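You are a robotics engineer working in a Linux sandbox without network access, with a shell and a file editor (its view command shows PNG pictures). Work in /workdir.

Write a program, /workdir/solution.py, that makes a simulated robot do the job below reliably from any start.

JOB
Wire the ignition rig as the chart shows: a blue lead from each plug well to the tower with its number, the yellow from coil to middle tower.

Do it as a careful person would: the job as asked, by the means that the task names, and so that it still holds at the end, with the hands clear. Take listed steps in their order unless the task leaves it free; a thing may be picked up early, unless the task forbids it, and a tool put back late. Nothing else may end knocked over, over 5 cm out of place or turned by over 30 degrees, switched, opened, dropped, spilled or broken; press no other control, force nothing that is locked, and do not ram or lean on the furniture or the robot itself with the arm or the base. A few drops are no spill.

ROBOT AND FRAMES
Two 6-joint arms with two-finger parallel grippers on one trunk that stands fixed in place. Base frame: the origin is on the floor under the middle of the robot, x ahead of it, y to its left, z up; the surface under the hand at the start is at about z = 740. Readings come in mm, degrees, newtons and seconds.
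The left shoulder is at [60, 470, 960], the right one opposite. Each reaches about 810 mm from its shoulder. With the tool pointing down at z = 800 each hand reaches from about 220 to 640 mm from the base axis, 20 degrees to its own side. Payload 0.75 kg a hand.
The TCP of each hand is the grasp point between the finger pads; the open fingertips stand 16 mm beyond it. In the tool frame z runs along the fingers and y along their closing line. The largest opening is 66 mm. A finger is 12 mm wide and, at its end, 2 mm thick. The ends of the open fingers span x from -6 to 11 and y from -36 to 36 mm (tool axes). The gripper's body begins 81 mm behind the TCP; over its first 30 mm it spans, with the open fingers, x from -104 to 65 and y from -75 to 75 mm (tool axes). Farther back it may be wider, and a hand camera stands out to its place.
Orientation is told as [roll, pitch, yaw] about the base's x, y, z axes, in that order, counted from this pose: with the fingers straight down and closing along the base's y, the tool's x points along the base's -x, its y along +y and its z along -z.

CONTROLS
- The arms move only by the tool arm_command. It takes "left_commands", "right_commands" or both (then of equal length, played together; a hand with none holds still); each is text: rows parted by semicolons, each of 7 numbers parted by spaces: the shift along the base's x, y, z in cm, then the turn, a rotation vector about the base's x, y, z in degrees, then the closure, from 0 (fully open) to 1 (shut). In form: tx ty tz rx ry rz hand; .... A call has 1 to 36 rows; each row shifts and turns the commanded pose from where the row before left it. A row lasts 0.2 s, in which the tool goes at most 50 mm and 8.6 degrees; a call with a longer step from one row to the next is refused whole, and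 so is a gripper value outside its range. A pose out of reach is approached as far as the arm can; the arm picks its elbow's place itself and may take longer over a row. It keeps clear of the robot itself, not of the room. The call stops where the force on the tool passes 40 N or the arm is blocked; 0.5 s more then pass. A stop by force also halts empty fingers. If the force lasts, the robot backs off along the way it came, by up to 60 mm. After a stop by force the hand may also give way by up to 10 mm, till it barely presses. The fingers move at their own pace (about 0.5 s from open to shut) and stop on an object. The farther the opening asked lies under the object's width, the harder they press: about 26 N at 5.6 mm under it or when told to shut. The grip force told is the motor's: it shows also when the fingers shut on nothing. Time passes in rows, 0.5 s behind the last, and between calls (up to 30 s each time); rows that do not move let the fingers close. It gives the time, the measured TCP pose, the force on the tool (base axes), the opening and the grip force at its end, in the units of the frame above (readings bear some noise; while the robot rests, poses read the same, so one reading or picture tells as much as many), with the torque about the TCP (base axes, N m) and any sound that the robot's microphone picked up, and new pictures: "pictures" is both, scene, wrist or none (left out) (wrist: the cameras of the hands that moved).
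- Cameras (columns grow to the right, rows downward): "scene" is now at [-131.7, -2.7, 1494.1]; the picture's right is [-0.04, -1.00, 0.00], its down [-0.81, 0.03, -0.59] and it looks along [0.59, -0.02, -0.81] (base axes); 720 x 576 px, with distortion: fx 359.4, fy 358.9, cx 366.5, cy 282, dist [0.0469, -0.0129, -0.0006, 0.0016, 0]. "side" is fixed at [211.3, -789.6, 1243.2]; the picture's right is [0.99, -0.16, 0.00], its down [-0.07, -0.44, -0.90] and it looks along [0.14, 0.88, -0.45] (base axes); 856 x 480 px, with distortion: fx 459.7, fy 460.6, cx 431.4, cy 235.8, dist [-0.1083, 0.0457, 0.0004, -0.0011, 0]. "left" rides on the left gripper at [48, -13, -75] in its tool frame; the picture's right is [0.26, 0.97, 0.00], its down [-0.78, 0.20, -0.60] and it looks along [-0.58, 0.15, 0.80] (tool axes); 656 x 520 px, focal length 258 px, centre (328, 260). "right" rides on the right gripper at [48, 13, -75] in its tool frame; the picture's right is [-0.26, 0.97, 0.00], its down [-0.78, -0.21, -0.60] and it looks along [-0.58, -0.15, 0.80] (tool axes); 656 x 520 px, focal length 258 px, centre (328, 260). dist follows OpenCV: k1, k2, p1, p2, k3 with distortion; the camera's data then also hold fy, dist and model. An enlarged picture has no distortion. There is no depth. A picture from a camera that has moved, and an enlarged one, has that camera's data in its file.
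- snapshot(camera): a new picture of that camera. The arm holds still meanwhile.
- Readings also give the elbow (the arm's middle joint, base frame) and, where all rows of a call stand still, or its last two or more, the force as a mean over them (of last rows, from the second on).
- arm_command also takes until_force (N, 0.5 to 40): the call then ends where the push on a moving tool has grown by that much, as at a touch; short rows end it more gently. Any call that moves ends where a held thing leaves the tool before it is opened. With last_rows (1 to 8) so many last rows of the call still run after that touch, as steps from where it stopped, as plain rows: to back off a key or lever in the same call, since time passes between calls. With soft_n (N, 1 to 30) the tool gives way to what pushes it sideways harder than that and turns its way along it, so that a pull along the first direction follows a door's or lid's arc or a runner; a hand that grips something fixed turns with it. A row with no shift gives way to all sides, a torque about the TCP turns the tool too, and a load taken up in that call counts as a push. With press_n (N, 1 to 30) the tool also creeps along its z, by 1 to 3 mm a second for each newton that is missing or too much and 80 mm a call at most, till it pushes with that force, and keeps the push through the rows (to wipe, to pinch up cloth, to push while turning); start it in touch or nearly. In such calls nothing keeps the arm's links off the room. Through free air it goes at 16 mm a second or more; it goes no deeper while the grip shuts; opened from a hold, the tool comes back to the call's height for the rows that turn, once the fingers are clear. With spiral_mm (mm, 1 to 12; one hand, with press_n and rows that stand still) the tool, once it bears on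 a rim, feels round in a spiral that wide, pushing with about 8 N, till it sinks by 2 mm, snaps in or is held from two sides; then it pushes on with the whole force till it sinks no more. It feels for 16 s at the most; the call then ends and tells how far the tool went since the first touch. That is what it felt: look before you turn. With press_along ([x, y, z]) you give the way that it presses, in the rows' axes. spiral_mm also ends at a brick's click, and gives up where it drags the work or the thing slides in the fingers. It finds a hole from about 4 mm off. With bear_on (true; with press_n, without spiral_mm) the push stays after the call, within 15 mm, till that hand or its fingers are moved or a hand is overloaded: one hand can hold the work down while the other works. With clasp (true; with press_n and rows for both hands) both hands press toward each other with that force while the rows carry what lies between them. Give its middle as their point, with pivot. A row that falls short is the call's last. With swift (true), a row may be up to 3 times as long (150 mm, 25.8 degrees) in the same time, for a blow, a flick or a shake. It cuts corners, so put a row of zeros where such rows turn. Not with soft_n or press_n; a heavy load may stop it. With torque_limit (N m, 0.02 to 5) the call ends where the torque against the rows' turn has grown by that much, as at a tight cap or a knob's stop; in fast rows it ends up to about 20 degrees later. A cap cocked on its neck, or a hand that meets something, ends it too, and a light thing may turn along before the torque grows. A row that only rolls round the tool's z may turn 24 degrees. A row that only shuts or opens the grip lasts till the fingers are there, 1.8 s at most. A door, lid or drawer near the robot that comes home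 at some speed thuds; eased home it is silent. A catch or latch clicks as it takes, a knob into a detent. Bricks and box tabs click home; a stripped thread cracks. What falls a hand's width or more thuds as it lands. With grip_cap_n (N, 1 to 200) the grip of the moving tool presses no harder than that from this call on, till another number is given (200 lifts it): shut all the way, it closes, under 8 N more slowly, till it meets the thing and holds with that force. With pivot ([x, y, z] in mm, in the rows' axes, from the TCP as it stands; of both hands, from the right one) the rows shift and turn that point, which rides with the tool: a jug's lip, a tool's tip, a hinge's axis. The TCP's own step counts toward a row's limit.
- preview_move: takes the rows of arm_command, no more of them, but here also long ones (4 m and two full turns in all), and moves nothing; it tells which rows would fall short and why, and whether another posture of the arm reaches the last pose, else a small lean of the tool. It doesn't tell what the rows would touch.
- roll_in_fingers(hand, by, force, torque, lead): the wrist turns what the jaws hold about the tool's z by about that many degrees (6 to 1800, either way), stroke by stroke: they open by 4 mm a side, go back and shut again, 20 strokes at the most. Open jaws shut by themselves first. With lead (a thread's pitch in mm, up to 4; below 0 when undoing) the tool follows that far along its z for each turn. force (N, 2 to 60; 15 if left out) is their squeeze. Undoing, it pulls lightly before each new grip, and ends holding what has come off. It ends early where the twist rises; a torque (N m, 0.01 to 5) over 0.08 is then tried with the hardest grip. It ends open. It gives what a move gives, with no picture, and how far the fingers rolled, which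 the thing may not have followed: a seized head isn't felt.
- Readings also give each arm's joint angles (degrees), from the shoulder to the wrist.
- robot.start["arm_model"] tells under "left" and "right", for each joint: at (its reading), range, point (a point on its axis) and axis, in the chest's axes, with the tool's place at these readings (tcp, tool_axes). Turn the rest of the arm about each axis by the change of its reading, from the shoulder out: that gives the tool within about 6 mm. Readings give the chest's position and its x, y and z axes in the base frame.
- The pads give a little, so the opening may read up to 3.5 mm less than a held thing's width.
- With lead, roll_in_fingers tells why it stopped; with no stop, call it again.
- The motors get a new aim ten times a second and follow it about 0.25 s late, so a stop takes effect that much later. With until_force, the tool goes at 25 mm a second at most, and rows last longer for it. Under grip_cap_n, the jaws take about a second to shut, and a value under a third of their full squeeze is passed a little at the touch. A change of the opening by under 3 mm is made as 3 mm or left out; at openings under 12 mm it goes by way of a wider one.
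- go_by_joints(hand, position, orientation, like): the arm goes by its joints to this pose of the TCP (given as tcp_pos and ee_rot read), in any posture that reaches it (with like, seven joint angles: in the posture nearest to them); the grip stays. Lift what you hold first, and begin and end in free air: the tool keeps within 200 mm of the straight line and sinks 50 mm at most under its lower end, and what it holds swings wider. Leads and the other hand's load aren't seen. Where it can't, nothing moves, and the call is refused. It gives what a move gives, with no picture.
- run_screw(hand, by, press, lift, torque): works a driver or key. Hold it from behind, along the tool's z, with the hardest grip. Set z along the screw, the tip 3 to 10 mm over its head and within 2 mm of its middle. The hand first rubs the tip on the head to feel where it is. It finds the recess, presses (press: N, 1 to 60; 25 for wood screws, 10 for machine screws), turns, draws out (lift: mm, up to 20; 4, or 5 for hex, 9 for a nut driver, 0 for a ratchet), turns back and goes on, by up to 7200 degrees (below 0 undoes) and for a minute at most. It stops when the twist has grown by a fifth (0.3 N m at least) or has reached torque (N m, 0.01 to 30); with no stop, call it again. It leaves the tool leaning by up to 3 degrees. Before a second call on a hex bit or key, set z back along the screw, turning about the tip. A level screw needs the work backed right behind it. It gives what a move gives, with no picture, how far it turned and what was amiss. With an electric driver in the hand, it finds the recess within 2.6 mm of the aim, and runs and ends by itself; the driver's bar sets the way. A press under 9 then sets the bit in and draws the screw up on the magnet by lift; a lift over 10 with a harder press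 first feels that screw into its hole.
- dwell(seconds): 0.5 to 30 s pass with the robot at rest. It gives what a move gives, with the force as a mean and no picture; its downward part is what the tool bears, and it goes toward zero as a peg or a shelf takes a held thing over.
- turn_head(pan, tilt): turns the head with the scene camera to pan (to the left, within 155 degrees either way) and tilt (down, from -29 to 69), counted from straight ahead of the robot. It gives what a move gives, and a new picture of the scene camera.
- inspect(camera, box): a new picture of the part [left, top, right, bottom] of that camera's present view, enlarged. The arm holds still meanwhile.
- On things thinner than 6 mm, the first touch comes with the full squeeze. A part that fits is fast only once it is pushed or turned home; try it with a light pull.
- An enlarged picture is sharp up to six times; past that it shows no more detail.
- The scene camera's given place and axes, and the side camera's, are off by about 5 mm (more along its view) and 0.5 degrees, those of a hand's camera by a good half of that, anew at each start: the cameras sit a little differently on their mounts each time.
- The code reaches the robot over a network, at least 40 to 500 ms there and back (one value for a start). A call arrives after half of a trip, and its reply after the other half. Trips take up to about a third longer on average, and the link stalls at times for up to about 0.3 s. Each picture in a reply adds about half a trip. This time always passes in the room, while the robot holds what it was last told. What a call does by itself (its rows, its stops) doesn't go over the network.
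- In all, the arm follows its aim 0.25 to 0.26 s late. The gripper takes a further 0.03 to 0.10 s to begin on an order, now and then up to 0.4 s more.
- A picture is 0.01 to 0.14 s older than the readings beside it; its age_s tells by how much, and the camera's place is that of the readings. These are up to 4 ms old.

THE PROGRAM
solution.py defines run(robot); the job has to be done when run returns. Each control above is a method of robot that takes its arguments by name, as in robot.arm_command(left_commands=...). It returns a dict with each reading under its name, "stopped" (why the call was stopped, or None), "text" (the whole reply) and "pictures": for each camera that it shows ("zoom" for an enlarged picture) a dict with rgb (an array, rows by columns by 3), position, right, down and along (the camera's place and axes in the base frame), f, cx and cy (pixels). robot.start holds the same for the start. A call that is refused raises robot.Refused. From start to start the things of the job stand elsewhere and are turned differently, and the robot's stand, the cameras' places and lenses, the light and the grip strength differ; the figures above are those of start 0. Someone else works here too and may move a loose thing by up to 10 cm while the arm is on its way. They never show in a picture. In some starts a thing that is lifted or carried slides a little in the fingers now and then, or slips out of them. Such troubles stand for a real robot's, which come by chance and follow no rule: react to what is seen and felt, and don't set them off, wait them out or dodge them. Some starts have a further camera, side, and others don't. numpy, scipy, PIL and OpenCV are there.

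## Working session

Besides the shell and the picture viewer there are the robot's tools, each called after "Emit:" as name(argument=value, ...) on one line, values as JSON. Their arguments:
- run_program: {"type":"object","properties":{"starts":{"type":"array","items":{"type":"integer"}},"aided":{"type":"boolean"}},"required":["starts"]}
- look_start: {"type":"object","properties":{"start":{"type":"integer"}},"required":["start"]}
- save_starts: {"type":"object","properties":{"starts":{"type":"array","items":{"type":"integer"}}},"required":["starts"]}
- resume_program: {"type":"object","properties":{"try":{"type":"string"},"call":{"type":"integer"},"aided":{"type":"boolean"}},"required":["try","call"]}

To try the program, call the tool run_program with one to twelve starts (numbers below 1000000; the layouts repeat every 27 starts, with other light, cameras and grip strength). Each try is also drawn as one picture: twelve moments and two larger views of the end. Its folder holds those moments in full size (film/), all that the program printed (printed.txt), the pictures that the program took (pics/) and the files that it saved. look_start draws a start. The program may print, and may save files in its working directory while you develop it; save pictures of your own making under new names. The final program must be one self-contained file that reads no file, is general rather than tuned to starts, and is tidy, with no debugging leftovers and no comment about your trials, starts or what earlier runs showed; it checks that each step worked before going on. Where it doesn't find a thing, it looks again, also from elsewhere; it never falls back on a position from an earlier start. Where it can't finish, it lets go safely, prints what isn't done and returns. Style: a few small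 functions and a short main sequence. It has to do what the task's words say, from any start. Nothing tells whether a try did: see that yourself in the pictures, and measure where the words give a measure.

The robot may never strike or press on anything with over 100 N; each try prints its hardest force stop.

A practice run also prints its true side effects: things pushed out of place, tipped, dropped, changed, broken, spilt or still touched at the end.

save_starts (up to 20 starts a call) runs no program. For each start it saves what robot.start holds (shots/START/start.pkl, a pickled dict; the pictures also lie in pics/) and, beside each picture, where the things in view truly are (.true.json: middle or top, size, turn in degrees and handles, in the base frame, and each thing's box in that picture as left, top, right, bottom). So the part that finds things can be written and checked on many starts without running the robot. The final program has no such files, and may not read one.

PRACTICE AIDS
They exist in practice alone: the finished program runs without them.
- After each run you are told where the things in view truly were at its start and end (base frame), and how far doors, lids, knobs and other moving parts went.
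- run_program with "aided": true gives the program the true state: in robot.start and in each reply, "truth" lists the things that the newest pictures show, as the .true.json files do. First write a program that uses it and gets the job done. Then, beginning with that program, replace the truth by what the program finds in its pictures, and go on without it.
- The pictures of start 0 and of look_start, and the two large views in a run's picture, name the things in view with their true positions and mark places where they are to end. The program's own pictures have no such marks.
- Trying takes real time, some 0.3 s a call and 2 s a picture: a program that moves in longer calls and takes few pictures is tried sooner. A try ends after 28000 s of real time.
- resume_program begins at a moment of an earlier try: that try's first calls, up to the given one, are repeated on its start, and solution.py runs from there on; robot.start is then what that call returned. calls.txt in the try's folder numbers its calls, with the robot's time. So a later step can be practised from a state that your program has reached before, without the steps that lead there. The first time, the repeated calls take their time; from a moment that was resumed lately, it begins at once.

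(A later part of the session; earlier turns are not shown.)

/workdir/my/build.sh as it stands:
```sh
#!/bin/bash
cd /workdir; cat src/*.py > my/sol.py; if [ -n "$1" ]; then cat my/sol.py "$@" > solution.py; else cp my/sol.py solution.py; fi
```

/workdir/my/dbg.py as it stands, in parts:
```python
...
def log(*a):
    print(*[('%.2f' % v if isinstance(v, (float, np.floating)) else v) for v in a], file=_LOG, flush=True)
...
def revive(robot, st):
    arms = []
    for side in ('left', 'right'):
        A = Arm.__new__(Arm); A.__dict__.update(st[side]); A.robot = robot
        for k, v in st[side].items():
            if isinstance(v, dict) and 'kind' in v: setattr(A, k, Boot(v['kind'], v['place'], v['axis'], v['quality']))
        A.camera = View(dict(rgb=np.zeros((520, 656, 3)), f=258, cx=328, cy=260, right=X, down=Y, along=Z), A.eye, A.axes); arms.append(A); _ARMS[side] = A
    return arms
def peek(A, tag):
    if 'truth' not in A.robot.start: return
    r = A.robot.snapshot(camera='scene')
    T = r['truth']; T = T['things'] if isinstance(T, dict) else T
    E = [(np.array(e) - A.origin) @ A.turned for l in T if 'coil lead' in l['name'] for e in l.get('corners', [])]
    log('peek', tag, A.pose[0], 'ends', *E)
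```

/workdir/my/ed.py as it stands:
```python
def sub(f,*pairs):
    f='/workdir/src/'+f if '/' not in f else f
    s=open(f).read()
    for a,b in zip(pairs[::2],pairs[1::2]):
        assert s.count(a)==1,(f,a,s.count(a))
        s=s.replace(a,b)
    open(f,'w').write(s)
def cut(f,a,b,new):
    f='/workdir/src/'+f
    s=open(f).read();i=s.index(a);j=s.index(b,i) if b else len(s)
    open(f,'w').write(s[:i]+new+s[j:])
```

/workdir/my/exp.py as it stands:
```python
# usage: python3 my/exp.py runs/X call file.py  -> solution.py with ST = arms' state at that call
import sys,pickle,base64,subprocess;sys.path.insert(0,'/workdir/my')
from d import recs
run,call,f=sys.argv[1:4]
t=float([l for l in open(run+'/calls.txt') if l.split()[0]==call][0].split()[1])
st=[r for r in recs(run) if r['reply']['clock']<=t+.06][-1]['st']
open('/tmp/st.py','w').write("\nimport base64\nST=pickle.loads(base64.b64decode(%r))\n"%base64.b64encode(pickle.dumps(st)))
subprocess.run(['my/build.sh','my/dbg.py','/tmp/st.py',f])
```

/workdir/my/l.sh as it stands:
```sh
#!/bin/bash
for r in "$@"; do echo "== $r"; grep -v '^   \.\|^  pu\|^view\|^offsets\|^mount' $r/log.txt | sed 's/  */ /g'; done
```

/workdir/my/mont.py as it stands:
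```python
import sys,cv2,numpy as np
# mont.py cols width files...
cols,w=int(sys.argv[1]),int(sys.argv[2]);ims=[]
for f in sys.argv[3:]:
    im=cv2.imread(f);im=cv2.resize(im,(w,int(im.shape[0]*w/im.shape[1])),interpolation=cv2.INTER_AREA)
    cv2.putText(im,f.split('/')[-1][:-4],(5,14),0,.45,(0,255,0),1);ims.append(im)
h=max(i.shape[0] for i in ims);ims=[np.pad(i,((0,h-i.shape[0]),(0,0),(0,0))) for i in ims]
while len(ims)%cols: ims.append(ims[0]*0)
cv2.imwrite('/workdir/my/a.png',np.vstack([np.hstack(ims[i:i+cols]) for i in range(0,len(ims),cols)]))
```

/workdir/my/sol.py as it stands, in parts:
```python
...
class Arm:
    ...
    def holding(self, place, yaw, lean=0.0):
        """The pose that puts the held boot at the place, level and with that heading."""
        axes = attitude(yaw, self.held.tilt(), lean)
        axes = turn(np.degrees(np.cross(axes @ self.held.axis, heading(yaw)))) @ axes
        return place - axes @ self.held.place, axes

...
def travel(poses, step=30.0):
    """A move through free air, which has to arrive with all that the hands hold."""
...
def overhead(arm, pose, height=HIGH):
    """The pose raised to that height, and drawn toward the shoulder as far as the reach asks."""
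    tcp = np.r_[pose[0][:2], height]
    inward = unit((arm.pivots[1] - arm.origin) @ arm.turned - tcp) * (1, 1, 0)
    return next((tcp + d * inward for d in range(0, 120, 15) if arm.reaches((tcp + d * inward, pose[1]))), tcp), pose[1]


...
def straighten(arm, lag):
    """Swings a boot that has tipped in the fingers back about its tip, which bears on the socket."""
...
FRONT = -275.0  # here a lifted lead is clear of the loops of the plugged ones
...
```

Emit:
run_program(starts=[11,3,8], aided=true)

```text
start 11: the program ran to its end; ended at 781 s after 800 calls; force stops 0; side effects: none; picture: runs/019_start11/film.png
truly, at the start (base frame, mm): ignition lead middle [260.0, 69.0, 745.0]; plug boot middle [250.0, 324.0, 749.0], turned -174.0 degrees; tower boot middle [268.0, -180.0, 748.0], turned 1.0 degrees; ignition lead middle [290.0, -34.0, 745.0]; plug boot middle [296.0, 221.0, 749.0], turned -178.0 degrees; tower boot middle [284.0, -283.0, 748.0], turned -2.0 degrees; ignition lead middle [331.0, -23.0, 745.0]; plug boot middle [331.0, 232.0, 749.0], turned -176.0 degrees; tower boot middle [331.0, -273.0, 748.0], turned -1.0 degrees; ignition lead middle [378.0, 8.0, 745.0]; plug boot middle [373.0, 263.0, 749.0], turned -175.0 degrees; tower boot middle [383.0, -242.0, 748.0], turned 1.0 degrees; coil lead middle [436.0, 67.0, 745.0]; tower boot middle [440.0, 236.0, 748.0], turned -1.0 degrees; tower boot middle [432.0, -103.0, 748.0], turned 179.0 degrees; flange nut middle [385.0, 380.0, 746.0], turned -90.0 degrees
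truly, at the end (base frame, mm): ignition lead middle [261.0, 70.0, 745.0]; plug boot middle [250.0, 324.0, 750.0], turned -178.0 degrees; tower boot middle [272.0, -180.0, 748.0], turned 1.0 degrees; ignition lead middle [290.0, -35.0, 745.0]; plug boot middle [296.0, 220.0, 749.0], turned 179.0 degrees; tower boot middle [279.0, -284.0, 749.0], turned -4.0 degrees; ignition lead middle [352.0, -67.0, 774.0]; plug boot middle [486.0, 10.0, 802.0], turned 85.0 degrees; tower boot middle [479.0, -151.0, 791.0], turned -173.0 degrees; ignition lead middle [361.0, 26.0, 776.0]; plug boot middle [485.0, 150.0, 802.0], turned -90.0 degrees; tower boot middle [480.0, -99.0, 792.0], turned -93.0 degrees; coil lead middle [315.0, -116.0, 787.0]; tower boot middle [157.0, -105.0, 726.0], turned 91.0 degrees; tower boot middle [480.0, -125.0, 818.0], turned -90.0 degrees; flange nut middle [385.0, 430.0, 746.0], turned -90.0 degrees
Trying again: a boot won't go into tower middle.
Trying again: a boot lies out of reach.
Trying again: a boot lies out of reach.
Trying again: a boot lies out of reach.
Trying again: a boot lies out of reach.
Trying again: a boot lies out of reach.
Trying again: a boot lies out of reach.
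Not plugged: well 1, well 3, tower 1, tower 3, coil

start 3: the program ran to its end; ended at 1120 s after 1051 calls; force stops 0; side effects: none; picture: runs/019_start3/film.png
truly, at the start (base frame, mm): ignition lead middle [234.0, -16.0, 745.0]; plug boot middle [232.0, 239.0, 749.0], turned -176.0 degrees; tower boot middle [236.0, -265.0, 748.0], turned 0.0 degrees; ignition lead middle [290.0, 10.0, 745.0]; plug boot middle [288.0, 265.0, 749.0], turned -176.0 degrees; tower boot middle [291.0, -239.0, 748.0], turned 0.0 degrees; ignition lead middle [336.0, -2.0, 745.0]; plug boot middle [337.0, 253.0, 749.0], turned -176.0 degrees; tower boot middle [335.0, -251.0, 748.0], turned -1.0 degrees; ignition lead middle [386.0, -31.0, 745.0]; plug boot middle [387.0, 224.0, 749.0], turned -177.0 degrees; tower boot middle [384.0, -280.0, 748.0], turned -1.0 degrees; coil lead middle [460.0, -93.0, 745.0]; tower boot middle [454.0, 76.0, 748.0], turned 2.0 degrees; tower boot middle [466.0, -263.0, 748.0], turned -178.0 degrees; flange nut middle [385.0, 380.0, 746.0], turned -90.0 degrees
truly, at the end (base frame, mm): ignition lead middle [233.0, -16.0, 745.0]; plug boot middle [232.0, 239.0, 749.0], turned -180.0 degrees; tower boot middle [236.0, -266.0, 749.0], turned 179.0 degrees; ignition lead middle [289.0, 10.0, 745.0]; plug boot middle [288.0, 265.0, 749.0], turned 0.0 degrees; tower boot middle [291.0, -239.0, 749.0], turned 0.0 degrees; ignition lead middle [352.0, -69.0, 774.0]; plug boot middle [486.0, 10.0, 802.0], turned -86.0 degrees; tower boot middle [480.0, -151.0, 792.0], turned -80.0 degrees; ignition lead middle [361.0, 27.0, 774.0]; plug boot middle [485.0, 150.0, 802.0], turned 83.0 degrees; tower boot middle [480.0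, -99.0, 791.0], turned -170.0 degrees; coil lead middle [315.0, -127.0, 783.0]; tower boot middle [156.0, -134.0, 726.0], turned 27.0 degrees; tower boot middle [480.0, -125.0, 818.0], turned -93.0 degrees; flange nut middle [385.0, 430.0, 746.0], turned -90.0 degrees
Trying again: a boot doesn't lie where it seemed to.
Trying again: a boot doesn't lie where it seemed to.
Trying again: a boot won't go into tower 2.
Trying again: a boot won't go into well 4.
Trying again: a boot lies out of reach.
Trying again: a boot lies out of reach.
Trying again: a boot lies out of reach.
Trying again: a boot lies out of reach.
Trying again: a boot lies out of reach.
Trying again: a boot lies out of reach.
Trying again: a boot lies out of reach.
Not plugged: well 1, well 3, tower 1, tower 3, coil

start 8: the program ran to its end; ended at 834 s after 761 calls; force stops 0; side effects: none; picture: runs/019_start8/film.png
truly, at the start (base frame, mm): ignition lead middle [241.0, -19.0, 745.0]; plug boot middle [252.0, 236.0, 749.0], turned -179.0 degrees; tower boot middle [231.0, -268.0, 748.0], turned -3.0 degrees; ignition lead middle [297.0, -64.0, 745.0]; plug boot middle [293.0, 191.0, 749.0], turned -175.0 degrees; tower boot middle [301.0, -314.0, 748.0], turned 0.0 degrees; ignition lead middle [430.0, -26.0, 745.0]; plug boot middle [444.0, 229.0, 749.0], turned -179.0 degrees; tower boot middle [417.0, -275.0, 748.0], turned 179.0 degrees; ignition lead middle [381.0, -1.0, 745.0]; plug boot middle [394.0, 254.0, 749.0], turned -179.0 degrees; tower boot middle [370.0, -250.0, 748.0], turned -3.0 degrees; coil lead middle [439.0, -48.0, 748.0]; tower boot middle [405.0, 118.0, 749.0], turned 12.0 degrees; tower boot middle [452.0, -216.0, 748.0], turned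 -178.0 degrees; flange nut middle [385.0, 380.0, 746.0], turned -90.0 degrees
truly, at the end (base frame, mm): ignition lead middle [241.0, -19.0, 745.0]; plug boot middle [252.0, 236.0, 749.0], turned 178.0 degrees; tower boot middle [231.0, -268.0, 748.0], turned -2.0 degrees; ignition lead middle [299.0, -64.0, 745.0]; plug boot middle [293.0, 191.0, 750.0], turned -178.0 degrees; tower boot middle [302.0, -314.0, 748.0], turned 1.0 degrees; ignition lead middle [361.0, 28.0, 776.0]; plug boot middle [486.0, 150.0, 802.0], turned 91.0 degrees; tower boot middle [480.0, -99.0, 792.0], turned -96.0 degrees; ignition lead middle [352.0, -68.0, 773.0]; plug boot middle [484.0, 10.0, 802.0], turned 80.0 degrees; tower boot middle [480.0, -151.0, 792.0], turned 106.0 degrees; coil lead middle [316.0, -119.0, 784.0]; tower boot middle [158.0, -107.0, 725.0], turned -1.0 degrees; tower boot middle [480.0, -125.0, 818.0], turned 18.0 degrees; flange nut middle [385.0, 430.0, 746.0], turned -90.0 degrees
Trying again: a boot lies out of reach.
Trying again: a boot lies out of reach.
Trying again: a boot lies out of reach.
Trying again: a boot lies out of reach.
Trying again: a boot lies out of reach.
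Trying again: a boot lies out of reach.
Trying again: a boot lies out of reach.
Not plugged: well 1, well 3, tower 1, tower 3, coil
```

```bash
cd /workdir; my/l.sh runs/019_start8 | cut -c1-220 | head -48; my/l.sh runs/019_start3 | cut -c1-200 | head -64
```

```text
== runs/019_start8
head [ 499.8 -129.8 738.8] [ 0. 0. -0.3] 0.44
survey 11 2 yg(-86,238)107 yg(-40,-87)-87 bg(-73,-146)-90 bg(-122,-120)-90 bg(-191,-184)-88 bg(-261,-139)-91 bb(-242,350)86 bb(-201,304)90 bb(-100,369)86 bb(-49,344)87
doubts [[31.3, 21.3, 16.9, 2.4], [22.4, 17.0, 2.2, 11.2], [11.3, 2.5, 19.8, 27.1], [3.1, 6.8, 23.2, 33.2]]
covers 1.00
lane [-218. -165. 0.]
take 12 left gray [-89.9 238.1 9.8] off [-3.5 -0.4 1.5] yaw 104 pitch -1 q 0.35 [-0.0, 0.35, -0.94]
held [ 3.9 -0.4 16. ] 11.80
take 13 right gray [-42.4 -87.7 9.2] off [-2.2 -0.6 1. ] yaw -87 pitch 1 q 0.39 [0.5, 0.44, -0.75]
held [ 2.9 0.6 15.4] 10.30
survey 14 2 bg(-74,-145)-90 bg(-190,-185)-88 bg(-122,-123)-90 bg(-261,-139)-91 yg(-216,-166)-89 bb(-242,350)86 yg(-211,162)86 bb(-200,305)89 bb(-49,344)87 bb(-99,366)89
doubts [[30.4, 16.5, 20.7, -1.7], [22.8, -1.9, 17.0, 11.1], [-1.7, 22.6, 7.3, 32.6], [10.2, 18.7, -1.9, 26.2]]
covers 0.00
survey 15 2 bg(-73,-145)-90 bg(-190,-185)-88 bg(-122,-123)-90 yg(-216,-166)-89 bg(-261,-139)-91 bb(-242,350)86 yg(-210,162)88 bb(-201,305)88 bb(-49,344)87 bb(-99,366)89
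doubts [[30.5, 16.6, 20.8, -1.7], [22.9, -1.6, 16.9, 11.4], [-1.9, 22.6, 7.2, 32.8], [10.4, 19.0, -1.8, 26.4]]
take 16 left black [-51.7 343.3 11. ] off [-2. -0.8 2.7] yaw 89 pitch 1 q 0.38 [0.34, 0.2, -0.92]
held [ 2.2 -0.2 12.1] 11.80
take 17 right gray [ -77.3 -145.3 9.2] off [-3.3 0.6 1.1] yaw -91 pitch 1 q 0.40 [-0.01, -0.34, -0.94]
held [2.9 0.4 9.9] 10.30
sight 18 tower 2 held [ 4.4 -0.8 9.3] tilt 20 dtip [ 1.6 -0.8 -0.2] 0.36 socket [-0. -0.3 0. ] 0.26 gap 15.20
SNAP 14 [15.8 0.3 -0.9]
sight 19 well 2 held [ 3. 0.8 12.2] tilt 8 dtip [ 0.4 0.7 -2.2] 0.38 socket [ 1. 1.3 -0.9] 0.16 gap 17.50
sight 20 well 2 held [ 3.7 0.8 13.5] tilt 10 dtip [-2.1 -0.2 -8.3] 0.40 socket [ 0.6 0.4 -0.4] 0.13 gap 17.50
sight 21 well 2 held [ 3.8 0.8 13.4] tilt 10 dtip [-2.6 -0.2 -9.5] 0.39 socket [0. 0.3 0.6] 0.11 gap 17.50
sight 22 well 2 held [ 4.4 0.8 13.3] tilt 13 dtip [-1.5 -0.6 -7. ] 0.39 socket [ 0.7 0.6 -1. ] 0.13 gap 17.50
sight 23 well 2 held [ 4.4 0.8 13.2] tilt 13 dtip [ 0.1 0.1 -0.1] 0.37 socket [ 0.7 1.4 -1. ] 0.16 gap 17.50
SNAP 20 [25.1 0.2 1.2]
survey 24 2 bg(-190,-184)-88 bg(-122,-123)-90 yg(-216,-166)-89 bg(-261,-139)-91 yg(-208,163)85 bb(-242,350)86 bb(-200,305)90 bb(-99,366)89
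doubts [[16.8, 11.7, -1.7], [-1.6, 12.0, 15.6], [18.9, -1.6, 17.4]]
take 25 left black [-101.9 365.3 10.7] off [-2.1 -0.7 2.3] yaw 91 pitch 1 q 0.44 [-0.01, 0.34, -0.94]
held [1.7 0.6 9.4] 11.80
take 26 right gray [-124.5 -123.7 9. ] off [-1.9 0.1 0.7] yaw -92 pitch 1 q 0.41 [-0.01, -0.34, -0.94]
held [ 1.4 -1. 10.6] 10.60
sight 27 tower 4 held [ 2.6 -0.8 10.6] tilt 19 dtip [ 1.3 -1.3 0.3] 0.36 socket [ 0.3 -0.4 -0.1] 0.33 gap 15.60
SNAP 23 [15.7 -0. -1.1]
sight 28 well 4 held [2.5 0.8 9.6] tilt 18 dtip [ 0.4 0.9 -1. ] 0.36 socket [ 0.8 1.1 -1. ] 0.18 gap 17.50
SNAP 11 [24.2 0.9 0.2]
survey 29 2 bg(-190,-184)-88 yg(-216,-166)-89 bg(-261,-139)-91 yg(-208,163)86 bb(-242,350)86 bb(-200,305)90
take 30 right gray [-218.2 -164.7 8.8] off [-1.9 1.8 0.4] yaw -89 pitch 1 q 0.40 [0.0, -0.34, -0.94]
held [ 2.6 -0.8 9.9] 10.60
peek trail [-216.9 -212.5 72.6] ends [-219.6 89.4 9.5] [-219.6 89.4 9.5] [-222.8 -188.5 62.9] [-222.8 -188.5 62.9]
peek trail [-232.2 -220.5 380.4] ends [-241.7 -44.6 152.7] [-241.7 -44.6 152.7] [-237.7 -197.3 370.9] [-237.7 -197.3 370.9]
peek trail [-130.5 -129.6 373.7] ends [-302.7 -46. 152.7] [-302.7 -46. 152.7] [-156.2 -118.7 363.8] [-156.2 -118.7 363.8]
peek trail [-107.9 -71.1 378.9] ends [-129.4 -82.5 368.7] [-268.9 -170.7 158.9] [-268.9 -170.7 158.9] [-129.4 -82.5 368.7]
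peek trail [-110.1 -71.7 302.7] ends [-131.4 -83.7 291.7] [-248.7 -194.7 77.9] [-248.7 -194.7 77.9] [-131.4 -83.7 291.7]
peek trail [-91.2 -31. 216.5] ends [-114.7 -40.7 205.7] [-268.8 -186.9 53.9] [-268.8 -186.9 53.9] [-114.7 -40.7 205.7]
sight 31 tower middle held [ 3.2 -0.8 10. ] tilt 19 dtip [ 0.6 -1. 0.3] 0.32 socket [ 0.2 -0.6 -0.4] 0.30 gap 15.60
SNAP 17 [15.7 0. -0.7]
== runs/019_start3
head [ 494.3 -138.5 741. ] [ 0. 0. -0.7] 0.45
survey 11 2 yg(-25,-134)-87 bg(-107,-151)-89 bg(-157,-122)-89 yg(-38,195)88 bg(-201,-110)-89 bg(-256,-136)-89 bb(-261,353)89 bb(-156,367)88 bb(-205,380)89 bb(-106,339)87
doubts [[25.3, 14.4, 9.6, 2.5], [12.2, 2.4, 5.9, 17.3], [19.6, 9.4, 2.2, 12.9], [2.4, 9.2, 14.6, 25.4]]
covers 0.00
tug right (array([ -76., -165., 0.]), -90)
take 12 right gray [ -13.9 -140.5 9. ] off [11.2 -6.2 0.8] yaw -81 pitch -13 q 0.15 None
TROUBLE a boot doesn't lie where it seemed to
survey 13 2 yg(-25,-134)-87 bg(-107,-151)-89 yg(-38,195)89 bg(-157,-122)-89 bg(-201,-110)-89 bg(-256,-136)-89 bb(-261,353)89 bb(-156,367)88 bb(-106,339)87 bb(-205,380)88
doubts [[25.2, 14.3, 9.3, -1.6], [11.9, -1.4, 5.7, 17.2], [-1.7, 9.0, 14.4, 25.2], [19.7, 9.4, -1.8, 12.9]]
covers 0.00
tug right (array([ -76., -165., 0.]), -90)
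take 14 right gray [ -14.1 -140.3 9.5] off [11. -6. 1.3] yaw -79 pitch -14 q 0.15 None
TROUBLE a boot doesn't lie where it seemed to
survey 15 2 yg(-24,-134)-87 bg(-107,-151)-89 bg(-157,-122)-89 yg(-38,195)88 bg(-201,-110)-89 bg(-256,-136)-89 bb(-261,353)89 bb(-156,368)88 bb(-205,380)88 bb(-106,339)87
doubts [[25.3, 14.4, 9.6, -1.6], [12.0, -1.6, 6.2, 17.4], [19.6, 9.5, -1.7, 13.0], [-1.8, 9.1, 13.8, 24.9]]
covers 0.00
tug right (array([ -76., -165., 0.]), -90)
take 16 right gray [ -32.4 -133.8 9.5] off [-7.5 0.6 1.4] yaw -88 pitch 1 q 0.24 [0.37, 0.42, -0.83]
held [ 3.9 -0.9 14.4] 10.10
survey 17 2 yg(-49,161)79 yg(-76,-167)-90 bg(-107,-151)-89 bg(-157,-122)-89 bg(-201,-110)-89 bg(-256,-136)-88 bb(-261,353)89 bb(-156,367)88 bb(-205,380)88 bb(-106,339)87
doubts [[25.3, 14.4, 9.1, -1.5], [12.0, -1.5, 6.0, 17.6], [19.7, 9.5, -1.7, 13.1], [-1.5, 9.3, 14.1, 25.0]]
covers 0.00
survey 18 2 yg(-49,161)79 yg(-76,-167)-90 bg(-107,-151)-89 bg(-157,-122)-89 bg(-201,-110)-89 bg(-256,-136)-89 bb(-261,353)89 bb(-156,367)88 bb(-205,380)88 bb(-106,339)87
doubts [[25.3, 14.5, 9.0, -1.5], [12.3, -1.5, 5.9, 17.5], [19.5, 9.5, -1.8, 12.9], [-1.8, 8.9, 14.4, 25.4]]
take 19 left black [-108.6 338.2 9.1] off [-2.2 -0.9 0.7] yaw 90 pitch 0 q 0.44 [0.0, 0.34, -0.94]
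held [ 2.8 -1.2 9.1] 11.50
take 20 right gray [-110.7 -149.6 9.6] off [-3.2 2.1 1.3] yaw -90 pitch 1 q 0.42 [0.0, -0.34, -0.94]
held [ 3.1 -0.1 10.3] 10.30
sight 21 tower 2 held [ 2. -0.7 10.1] tilt -1 dtip [ -3.1 -1.2 -12.3] 0.38 socket [-0.3 -0.2 -5.6] 0.18 gap 15.30
sight 22 tower 2 held [ 2.1 -0.7 10.1] tilt 1 dtip [ -2.5 -0.1 -12.6] 0.40 socket [ 0.3 1.4 -1.4] 0.15 gap 15.30
sight 23 tower 2 held [ 2.1 -0.7 10.2] tilt 2 dtip [ -2.5 -0. -11.7] 0.40 socket [ 0.6 1.3 -1.4] 0.14 gap 15.10
sight 24 tower 2 held [ 2.2 -0.6 10.1] tilt 2 dtip [ -2.4 -0.2 -12.3] 0.39 socket [ 0.2 2.4 -0.9] 0.16 gap 15.10
sight 25 tower 2 held [ 2.2 -0.7 10.1] tilt 2 dtip [ -2.5 -0.3 -12. ] 0.39 socket [-0. 0.9 -0.1] 0.18 gap 15.30
sight 26 tower 2 held [ 2.3 -0.7 10. ] tilt -0 dtip [ -2.5 -0.5 -13.3] 0.40 socket [-0.3 -1.8 -6.3] 0.27 gap 15.30
TROUBLE a boot won't go into tower 2
survey 27 2 yg(-49,161)79 yg(-76,-167)-90 bg(-157,-122)-89 bg(-201,-110)-89 bg(-130,-85)-93 bg(-256,-136)-89 bb(-261,353)89 bb(-156,367)88 bb(-205,380)89 bb(-70,401)84
doubts [[14.5, 9.7, 22.2, -1.6], [-1.5, 5.9, 11.2, 17.5], [9.5, -1.7, 12.4, 12.9], [9.7, 15.3, 2.3, 27.3]]
take 28 left black [-74. 399.7 9.1] off [-3. -1.3 0.9] yaw 86 pitch 0 q 0.43 [0.11, 0.33, -0.94]
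held [ 3. -0.8 10.8] 11.50
take 29 right gray [-132. -84.5 9.3] off [-1.8 1.3 0.9] yaw -95 pitch 1 q 0.41 [-0.03, -0.34, -0.94]
held [ 3.1 -0.6 10.8] 10.30
sight 30 tower 2 held [ 3.3 -0.7 10.2] tilt 20 dtip [ 0.3 -0.7 -0.5] 0.38 socket [-0.1 0.6 0.2] 0.24 gap 15.50
SNAP 20 [15.6 0.2 0.1]
sight 31 well 2 held [ 2.5 0.9 10.1] tilt 20 dtip [-0.4 1.3 -0.6] 0.36 socket [ 0.4 0.7 -1.9] 0.20 gap 17.50
SNAP 11 [24.2 0.5 0.4]
survey 32 2 yg(-49,161)79 yg(-76,-167)-90 bg(-157,-122)-89 bg(-201,-110)-89 bg(-256,-136)-89 bb(-261,353)89 bb(-156,368)88 bb(-205,380)88
doubts [[11.3, 9.0, -1.5], [-1.6, 5.9, 16.6], [7.0, -1.7, 12.9]]
take 33 left black [-158.7 366.9 8.9] off [-2. -1.2 0.5] yaw 90 pitch 0 q 0.44 [0.0, 0.34, -0.94]
held [ 2.6 -0. 9. ] 11.50
take 34 right gray [-159.9 -121.6 8.9] off [-2.7 1. 0.6] yaw -90 pitch 1 q 0.40 [0.0, -0.34, -0.94]
held [ 3.2 -0.8 10.7] 10.30
sight 35 tower 4 held [ 3.6 -0.7 9.8] tilt 18 dtip [ 0. -0.8 -2. ] 0.37 socket [0.3 0.7 0.3] 0.25 gap 15.50
SNAP 14 [15.1 0.2 0.2]
sight 36 well 4 held [2.9 0.9 8.8] tilt -9 dtip [ -1.8 1. -23.2] 0.32 socket [ 0.3 0.1 -2.8] 0.14 gap 17.30
sight 37 well 4 held [2.9 0.9 8.8] tilt -10 dtip [ -2.7 -0.2 -25.1] 0.32 socket [ 0.3 0.4 -3.4] 0.18 gap 17.30
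sight 38 well 4 held [2.9 0.9 8.8] tilt -10 dtip [ -2.7 -0.6 -25.2] 0.34 socket [ 0.6 0.4 -1.9] 0.14 gap 17.30
sight 39 well 4 held [2.9 0.9 8.9] tilt -6 dtip [ -3.1 -0.2 -21.9] 0.33 socket [-0.2 0.2 -2. ] 0.15 gap 17.30
sight 40 well 4 held [2.9 0.9 9. ] tilt -6 dtip [ -3.1 -0.2 -22. ] 0.34 socket [ 0.4 0.3 -2.3] 0.14 gap 17.30
sight 41 well 4 held [3. 0.9 8.9] tilt -6 dtip [ -3. -0.2 -22.1] 0.33 socket [-0.3 0.1 -2.9] 0.19 gap 17.30
TROUBLE a boot won't go into well 4
survey 42 2 yg(-49,161)79 yg(-76,-167)-90 bg(-201,-110)-89 bg(-256,-136)-89 bb(-176,356)80 bb(-262,353)89 bb(-205,380)88
doubts [[4.0, 6.8, 11.5], [6.8, 7.2, -1.5], [3.6, -2.1, 13.1]]
take 43 left black [-179. 356.4 7.9] off [-2.3 -0.1 -0.6] yaw 81 pitch 1 q 0.43 [0.05, 0.34, -0.94]
```

```bash
cd /workdir
grep -n snapshot runs/019_start8/calls.txt | tail -22 | head -8; cat > my/e1.py <<'E'
def run(robot):
    L,R=revive(robot,ST)
    def go(p,yaw,step=20,tag=''):
        travel({R: overhead(R,R.holding(np.array(p,float),yaw),p[2]+9)},step)
        if tag is not None: peek(R,'%s yaw %d'%(tag,yaw))
    for way in ([((-110,-20,330),75),((-100,0,260),75),((-80,20,180),70),((-70,10,130),50),((-77,0,100),25)],
                [((-110,-20,330),60),((-90,0,260),60),((-60,30,180),55),((-60,10,150),35),((-77,0,100),15)],
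                [((-110,-20,330),90),((-90,0,260),90),((-70,30,180),90),((-70,0,110),80),((-77,0,90),40)]):
        for p,yaw in way: go(p,yaw)
        go((-77,0,80),0,tag='standoff')
        go((-40,0,80),0,tag='mouth')
        robot.inspect(camera='scene',box=[380,220,580,380])
        go((-77,0,80),0,tag=None)
        go((-100,-30,200),10,tag=None)
        go((-130,-80,350),30,tag=None)
E
```

```text
32:32 48.7 s snapshot
34:34 52.1 s snapshot
346:346 533.3 s snapshot
348:348 537.6 s snapshot
350:350 540.8 s snapshot
352:352 544.1 s snapshot
354:354 546.0 s snapshot
356:356 548.3 s snapshot
```

```bash
cd /workdir && python3 my/exp.py runs/019_start8 352 my/e1.py
```

```text
(no output)
```

Emit:
resume_program(try="019_start8", call=352, aided=true)

```text
start 8: the program ran to its end; ended at 605 s after 54 calls; force stops 0; side effects: ign lead4 b is still touched; picture: runs/020_start8/film.png
truly, at the start (base frame, mm): ignition lead middle [241.0, -19.0, 745.0]; plug boot middle [252.0, 236.0, 749.0], turned -179.0 degrees; tower boot middle [231.0, -268.0, 748.0], turned -3.0 degrees; ignition lead middle [297.0, -64.0, 745.0]; plug boot middle [293.0, 191.0, 749.0], turned -175.0 degrees; tower boot middle [301.0, -314.0, 748.0], turned 0.0 degrees; ignition lead middle [430.0, -26.0, 745.0]; plug boot middle [444.0, 229.0, 749.0], turned -179.0 degrees; tower boot middle [417.0, -275.0, 748.0], turned 179.0 degrees; ignition lead middle [381.0, -1.0, 745.0]; plug boot middle [394.0, 254.0, 749.0], turned -179.0 degrees; tower boot middle [370.0, -250.0, 748.0], turned -3.0 degrees; coil lead middle [439.0, -48.0, 748.0]; tower boot middle [405.0, 118.0, 749.0], turned 12.0 degrees; tower boot middle [452.0, -216.0, 748.0], turned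 -178.0 degrees; flange nut middle [385.0, 380.0, 746.0], turned -90.0 degrees
truly, at the end (base frame, mm): ignition lead middle [240.0, -19.0, 745.0]; plug boot middle [252.0, 236.0, 750.0], turned 177.0 degrees; tower boot middle [217.0, -267.0, 749.0], turned -10.0 degrees; ignition lead middle [299.0, -64.0, 745.0]; plug boot middle [293.0, 191.0, 750.0], turned -178.0 degrees; tower boot middle [302.0, -314.0, 749.0], turned -179.0 degrees; ignition lead middle [361.0, 28.0, 776.0]; plug boot middle [486.0, 150.0, 802.0], turned 91.0 degrees; tower boot middle [480.0, -99.0, 792.0], turned -96.0 degrees; ignition lead middle [352.0, -68.0, 773.0]; plug boot middle [484.0, 10.0, 802.0], turned 80.0 degrees; tower boot middle [480.0, -151.0, 792.0], turned 106.0 degrees; coil lead middle [264.0, -274.0, 999.0]; tower boot middle [207.0, -324.0, 850.0], turned 35.0 degrees; tower boot middle [367.0, -204.0, 1092.0], turned -168.0 degrees; flange nut middle [385.0, 430.0, 746.0], turned -90.0 degrees
```

```bash
cd /workdir && my/l.sh runs/020_start8 | python3 -c "
import sys,re
for l in sys.stdin:
    v=re.findall(r'\[[^\]]*\]',l)
    if len(v)>=5:
        import numpy as np
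        P=[np.array(x[1:-1].split(),float) for x in v];e=max(P[1:],key=lambda e:np.linalg.norm(e-P[0]));print(l.split('[')[0],P[0].round(),e.round())
    else: print(l.strip())
"; ls runs/020_start8/pics | grep zoom.png; python3 my/mont.py 3 600 runs/020_start8/pics/*zoom.png
```

```text
== runs/020_start8
peek yaw 75  [-109.  -21.  339.] [-195. -196.  123.]
peek yaw 75  [-102.   -2.  270.] [-164. -189.   54.]
peek yaw 70  [-82.  18. 188.] [-172. -211.   57.]
peek yaw 50  [-73.  12. 140.] [-220. -226.   15.]
peek yaw 25  [-76.  -1. 109.] [-228. -229.    7.]
peek standoff yaw 0  [-77.   0.  90.] [-228. -226.    6.]
peek mouth yaw 0  [-44.  -3.  86.] [-240. -184.   13.]
peek yaw 60  [-110.  -21.  334.] [-235. -178.  122.]
peek yaw 60  [-90.  -2. 270.] [-201. -172.   57.]
peek yaw 55  [-62.  30. 189.] [-211. -182.   56.]
peek yaw 35  [-61.  10. 159.] [-237. -199.   30.]
peek yaw 15  [-79.   1. 113.] [-258. -206.   17.]
peek standoff yaw 0  [-78.   0.  89.] [-267. -190.   12.]
peek mouth yaw 0  [-42.  -2.  89.] [-264. -171.   13.]
peek yaw 90  [-110.  -21.  334.] [ -87. -196.  105.]
peek yaw 90  [-92.  -2. 271.] [-101. -198.   54.]
peek yaw 90  [-73.  27. 186.] [ -86. -221.   55.]
peek yaw 80  [-70.   2. 122.] [-111. -244.   52.]
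peek yaw 40  [-77.  -0.  99.] [-133. -262.  -12.]
peek standoff yaw 0  [-76.   0.  94.] [-163. -235.    3.]
peek mouth yaw 0  [-41.  -1.  88.] [-163. -235.    3.]
414_zoom.png
432_zoom.png
450_zoom.png
```

View /workdir/my/a.png

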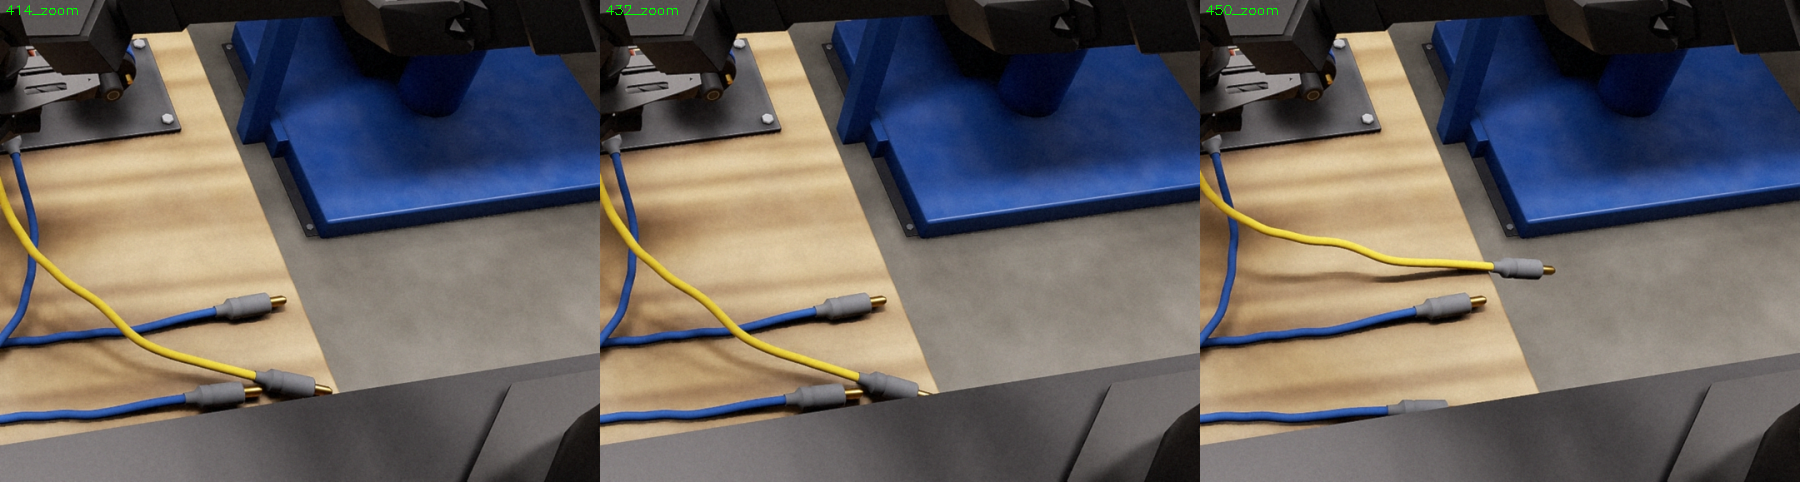

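```bash
cd /workdir && cat > my/e1.py <<'E'
def run(robot):
    L,R=revive(robot,ST)
    def go(p,yaw,step=20,tag=''):
        travel({R: overhead(R,R.holding(np.array(p,float),yaw),p[2]+9)},step)
        if tag is not None: peek(R,'%s yaw %d'%(tag,yaw))
    for way in ([((-100,10,330),90),((-90,40,250),90),((-85,80,170),90),((-80,70,110),90),((-77,20,100),45)],
                [((-110,0,330),100),((-105,20,250),100),((-100,50,170),100),((-95,30,110),90),((-77,5,100),45)],
                [((-110,-20,330),90),((-90,0,260),90),((-70,30,180),90),((-70,0,110),80),((-77,0,90),40)]):
        for p,yaw in way: go(p,yaw,tag=None if p[2]>200 else '')
        go((-77,0,80),0,tag='standoff')
        go((-40,0,80),0,tag='mouth')
        robot.inspect(camera='scene',box=[380,220,580,380])
        go((-77,0,80),0,tag=None)
        go((-100,-30,200),50,tag=None)
        go((-110,-60,350),80,tag=None)
E
cat > my/pk.py <<'E'
import sys,re,numpy as np
for l in open(sys.argv[1]+'/log.txt'):
    v=re.findall(r'\[[^\]]*\]',l)
    if l.startswith('peek') and len(v)>=5:
        P=[np.array(x[1:-1].split(),float) for x in v];e=max(P[1:],key=lambda e:np.linalg.norm(e-P[0]));print(l.split('[')[0],P[0].round(),e.round())
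    elif l.startswith('EV'): print(l.strip())
E
grep snapshot runs/019_start3/calls.txt | sed -n 14,20p;grep snapshot runs/019_start11/calls.txt | sed -n 14,27p; python3 my/pk.py runs/019_start3; my/l.sh runs/019_start11 | grep -A22 'tower middle' | grep -v peek | cut -c1-170 | head -14
```

```text
637 879.2 s snapshot
639 882.2 s snapshot
641 883.7 s snapshot
643 885.7 s snapshot
672 926.0 s snapshot
675 930.8 s snapshot
726 953.7 s snapshot
262 346.3 s snapshot
264 349.2 s snapshot
266 350.7 s snapshot
268 352.6 s snapshot
433 572.0 s snapshot
435 576.0 s snapshot
437 578.9 s snapshot
439 581.8 s snapshot
441 583.4 s snapshot
443 585.2 s snapshot
476 629.6 s snapshot
479 634.7 s snapshot
530 655.1 s snapshot
533 660.0 s snapshot
peek trail  [ -76. -213.   70.] [-60.  92.  13.]
peek trail  [ -98. -227.  388.] [-113.  -40.  168.]
peek trail  [-129. -130.  376.] [-272.  -59.  145.]
peek trail  [-109.  -69.  375.] [-269. -168.  158.]
peek trail  [-109.  -70.  296.] [-246. -193.   74.]
peek trail  [-89. -30. 218.] [-258. -186.   55.]
sight 28 tower middle held [ 3.7 -0.5 9.4] tilt -6 dtip [ -1.2 -0.6 -16.2] 0.34 socket [ 0.1 1.4 -5.1] 0.16 gap 15.30
sight 29 tower middle held [ 3.7 -0.4 9.5] tilt -1 dtip [ -2.5 0.3 -13.8] 0.38 socket [-0.1 3.5 -1.2] 0.13 gap 15.30
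sight 30 tower middle held [ 3.8 -0.4 9.3] tilt -4 dtip [ -2.3 -0.1 -15.9] 0.33 socket [ 0.4 1.6 -3.1] 0.20 gap 15.30
sight 31 tower middle held [ 3.9 -0.4 9.1] tilt -7 dtip [ -2.2 0.2 -17.4] 0.33 socket [-0. 2. -3.3] 0.21 gap 15.30
sight 32 tower middle held [ 4. -0.4 9.1] tilt -7 dtip [ -2.3 0.1 -17.1] 0.34 socket [ 0.1 1.3 -4. ] 0.21 gap 15.30
sight 33 tower middle held [ 4. -0.4 9.1] tilt -7 dtip [ -2.3 0.1 -17.3] 0.34 socket [-0.1 2. -3.3] 0.22 gap 15.30
TROUBLE a boot won't go into tower middle
survey 34 2 yg(-166,-196)-57 bg(-224,-51)-87 yg(-211,-154)-92 bb(-243,438)91 bb(-199,335)87
take 35 right gray [-168.5 -195.7 10.6] off [-2.4 1.1 2.2] yaw -57 pitch -3 q 0.42 [0.19, -0.29, -0.94]
held [ 2.2 -1.4 10.3] 10.00
sight 36 tower middle held [ 2.3 -0.6 9. ] tilt 23 dtip [ 0.2 -0.6 -1. ] 0.34 socket [-0.2 -0.5 0.1] 0.31 gap 15.30
SNAP 20 [15. -0.3 0. ]
survey 37 4 bg(-212,-155)-93 bb(-245,443)92 bg(-224,-50)-88 bb(-199,337)89
TROUBLE a boot lies out of reach
```

```bash
cd /workdir && python3 my/exp.py runs/019_start3 639 my/e1.py
```

```text
(no output)
```

Emit:
resume_program(try="019_start3", call=639, aided=true)

```text
start 3: the program ran to its end; ended at 935 s after 48 calls; force stops 0; side effects: ign lead4 b is still touched; picture: runs/021_start3/film.png
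truly, at the start (base frame, mm): ignition lead middle [234.0, -16.0, 745.0]; plug boot middle [232.0, 239.0, 749.0], turned -176.0 degrees; tower boot middle [236.0, -265.0, 748.0], turned 0.0 degrees; ignition lead middle [290.0, 10.0, 745.0]; plug boot middle [288.0, 265.0, 749.0], turned -176.0 degrees; tower boot middle [291.0, -239.0, 748.0], turned 0.0 degrees; ignition lead middle [336.0, -2.0, 745.0]; plug boot middle [337.0, 253.0, 749.0], turned -176.0 degrees; tower boot middle [335.0, -251.0, 748.0], turned -1.0 degrees; ignition lead middle [386.0, -31.0, 745.0]; plug boot middle [387.0, 224.0, 749.0], turned -177.0 degrees; tower boot middle [384.0, -280.0, 748.0], turned -1.0 degrees; coil lead middle [460.0, -93.0, 745.0]; tower boot middle [454.0, 76.0, 748.0], turned 2.0 degrees; tower boot middle [466.0, -263.0, 748.0], turned -178.0 degrees; flange nut middle [385.0, 380.0, 746.0], turned -90.0 degrees
truly, at the end (base frame, mm): ignition lead middle [233.0, -16.0, 745.0]; plug boot middle [232.0, 239.0, 749.0], turned -180.0 degrees; tower boot middle [236.0, -266.0, 749.0], turned 179.0 degrees; ignition lead middle [289.0, 10.0, 745.0]; plug boot middle [288.0, 265.0, 749.0], turned 0.0 degrees; tower boot middle [291.0, -239.0, 749.0], turned 0.0 degrees; ignition lead middle [352.0, -69.0, 774.0]; plug boot middle [486.0, 10.0, 802.0], turned -86.0 degrees; tower boot middle [480.0, -151.0, 792.0], turned -80.0 degrees; ignition lead middle [361.0, 27.0, 774.0]; plug boot middle [485.0, 150.0, 802.0], turned 83.0 degrees; tower boot middle [480.0, -99.0, 791.0], turned -170.0 degrees; coil lead middle [370.0, -307.0, 997.0]; tower boot middle [364.0, -377.0, 846.0], turned 99.0 degrees; tower boot middle [389.0, -183.0, 1087.0], turned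 -12.0 degrees; flange nut middle [385.0, 430.0, 746.0], turned -90.0 degrees
```

```bash
cd /workdir && python3 my/pk.py runs/021_start3; python3 my/mont.py 3 600 runs/021_start3/pics/*zoom.png
```

```text
peek  yaw 90  [-89.  79. 168.] [ -86. -194.   31.]
peek  yaw 90  [-80.  71. 121.] [ -85. -218.   17.]
peek  yaw 45  [-77.  22. 109.] [ -98. -242.   -0.]
peek standoff yaw 0  [-76.  -0.  90.] [-118. -236.    4.]
peek mouth yaw 0  [-42.  -1.  88.] [-118. -236.    4.]
peek  yaw 100  [-105.   50.  179.] [ -56. -201.   56.]
peek  yaw 90  [-94.  31. 119.] [ -71. -237.   53.]
peek  yaw 45  [-78.   7. 109.] [ -90. -254.   -7.]
peek standoff yaw 0  [-76.   1.  90.] [-136. -236.    4.]
peek mouth yaw 0  [-42.  -0.  88.] [-136. -236.    4.]
peek  yaw 90  [-74.  31. 189.] [ -71. -212.   57.]
peek  yaw 80  [-69.   2. 120.] [ -88. -238.   50.]
peek  yaw 40  [-78.   3. 100.] [-137. -258.   -9.]
peek standoff yaw 0  [-74.  -0.  94.] [-160. -236.    4.]
peek mouth yaw 0  [-41.  -1.  88.] [-160. -236.    4.]
```

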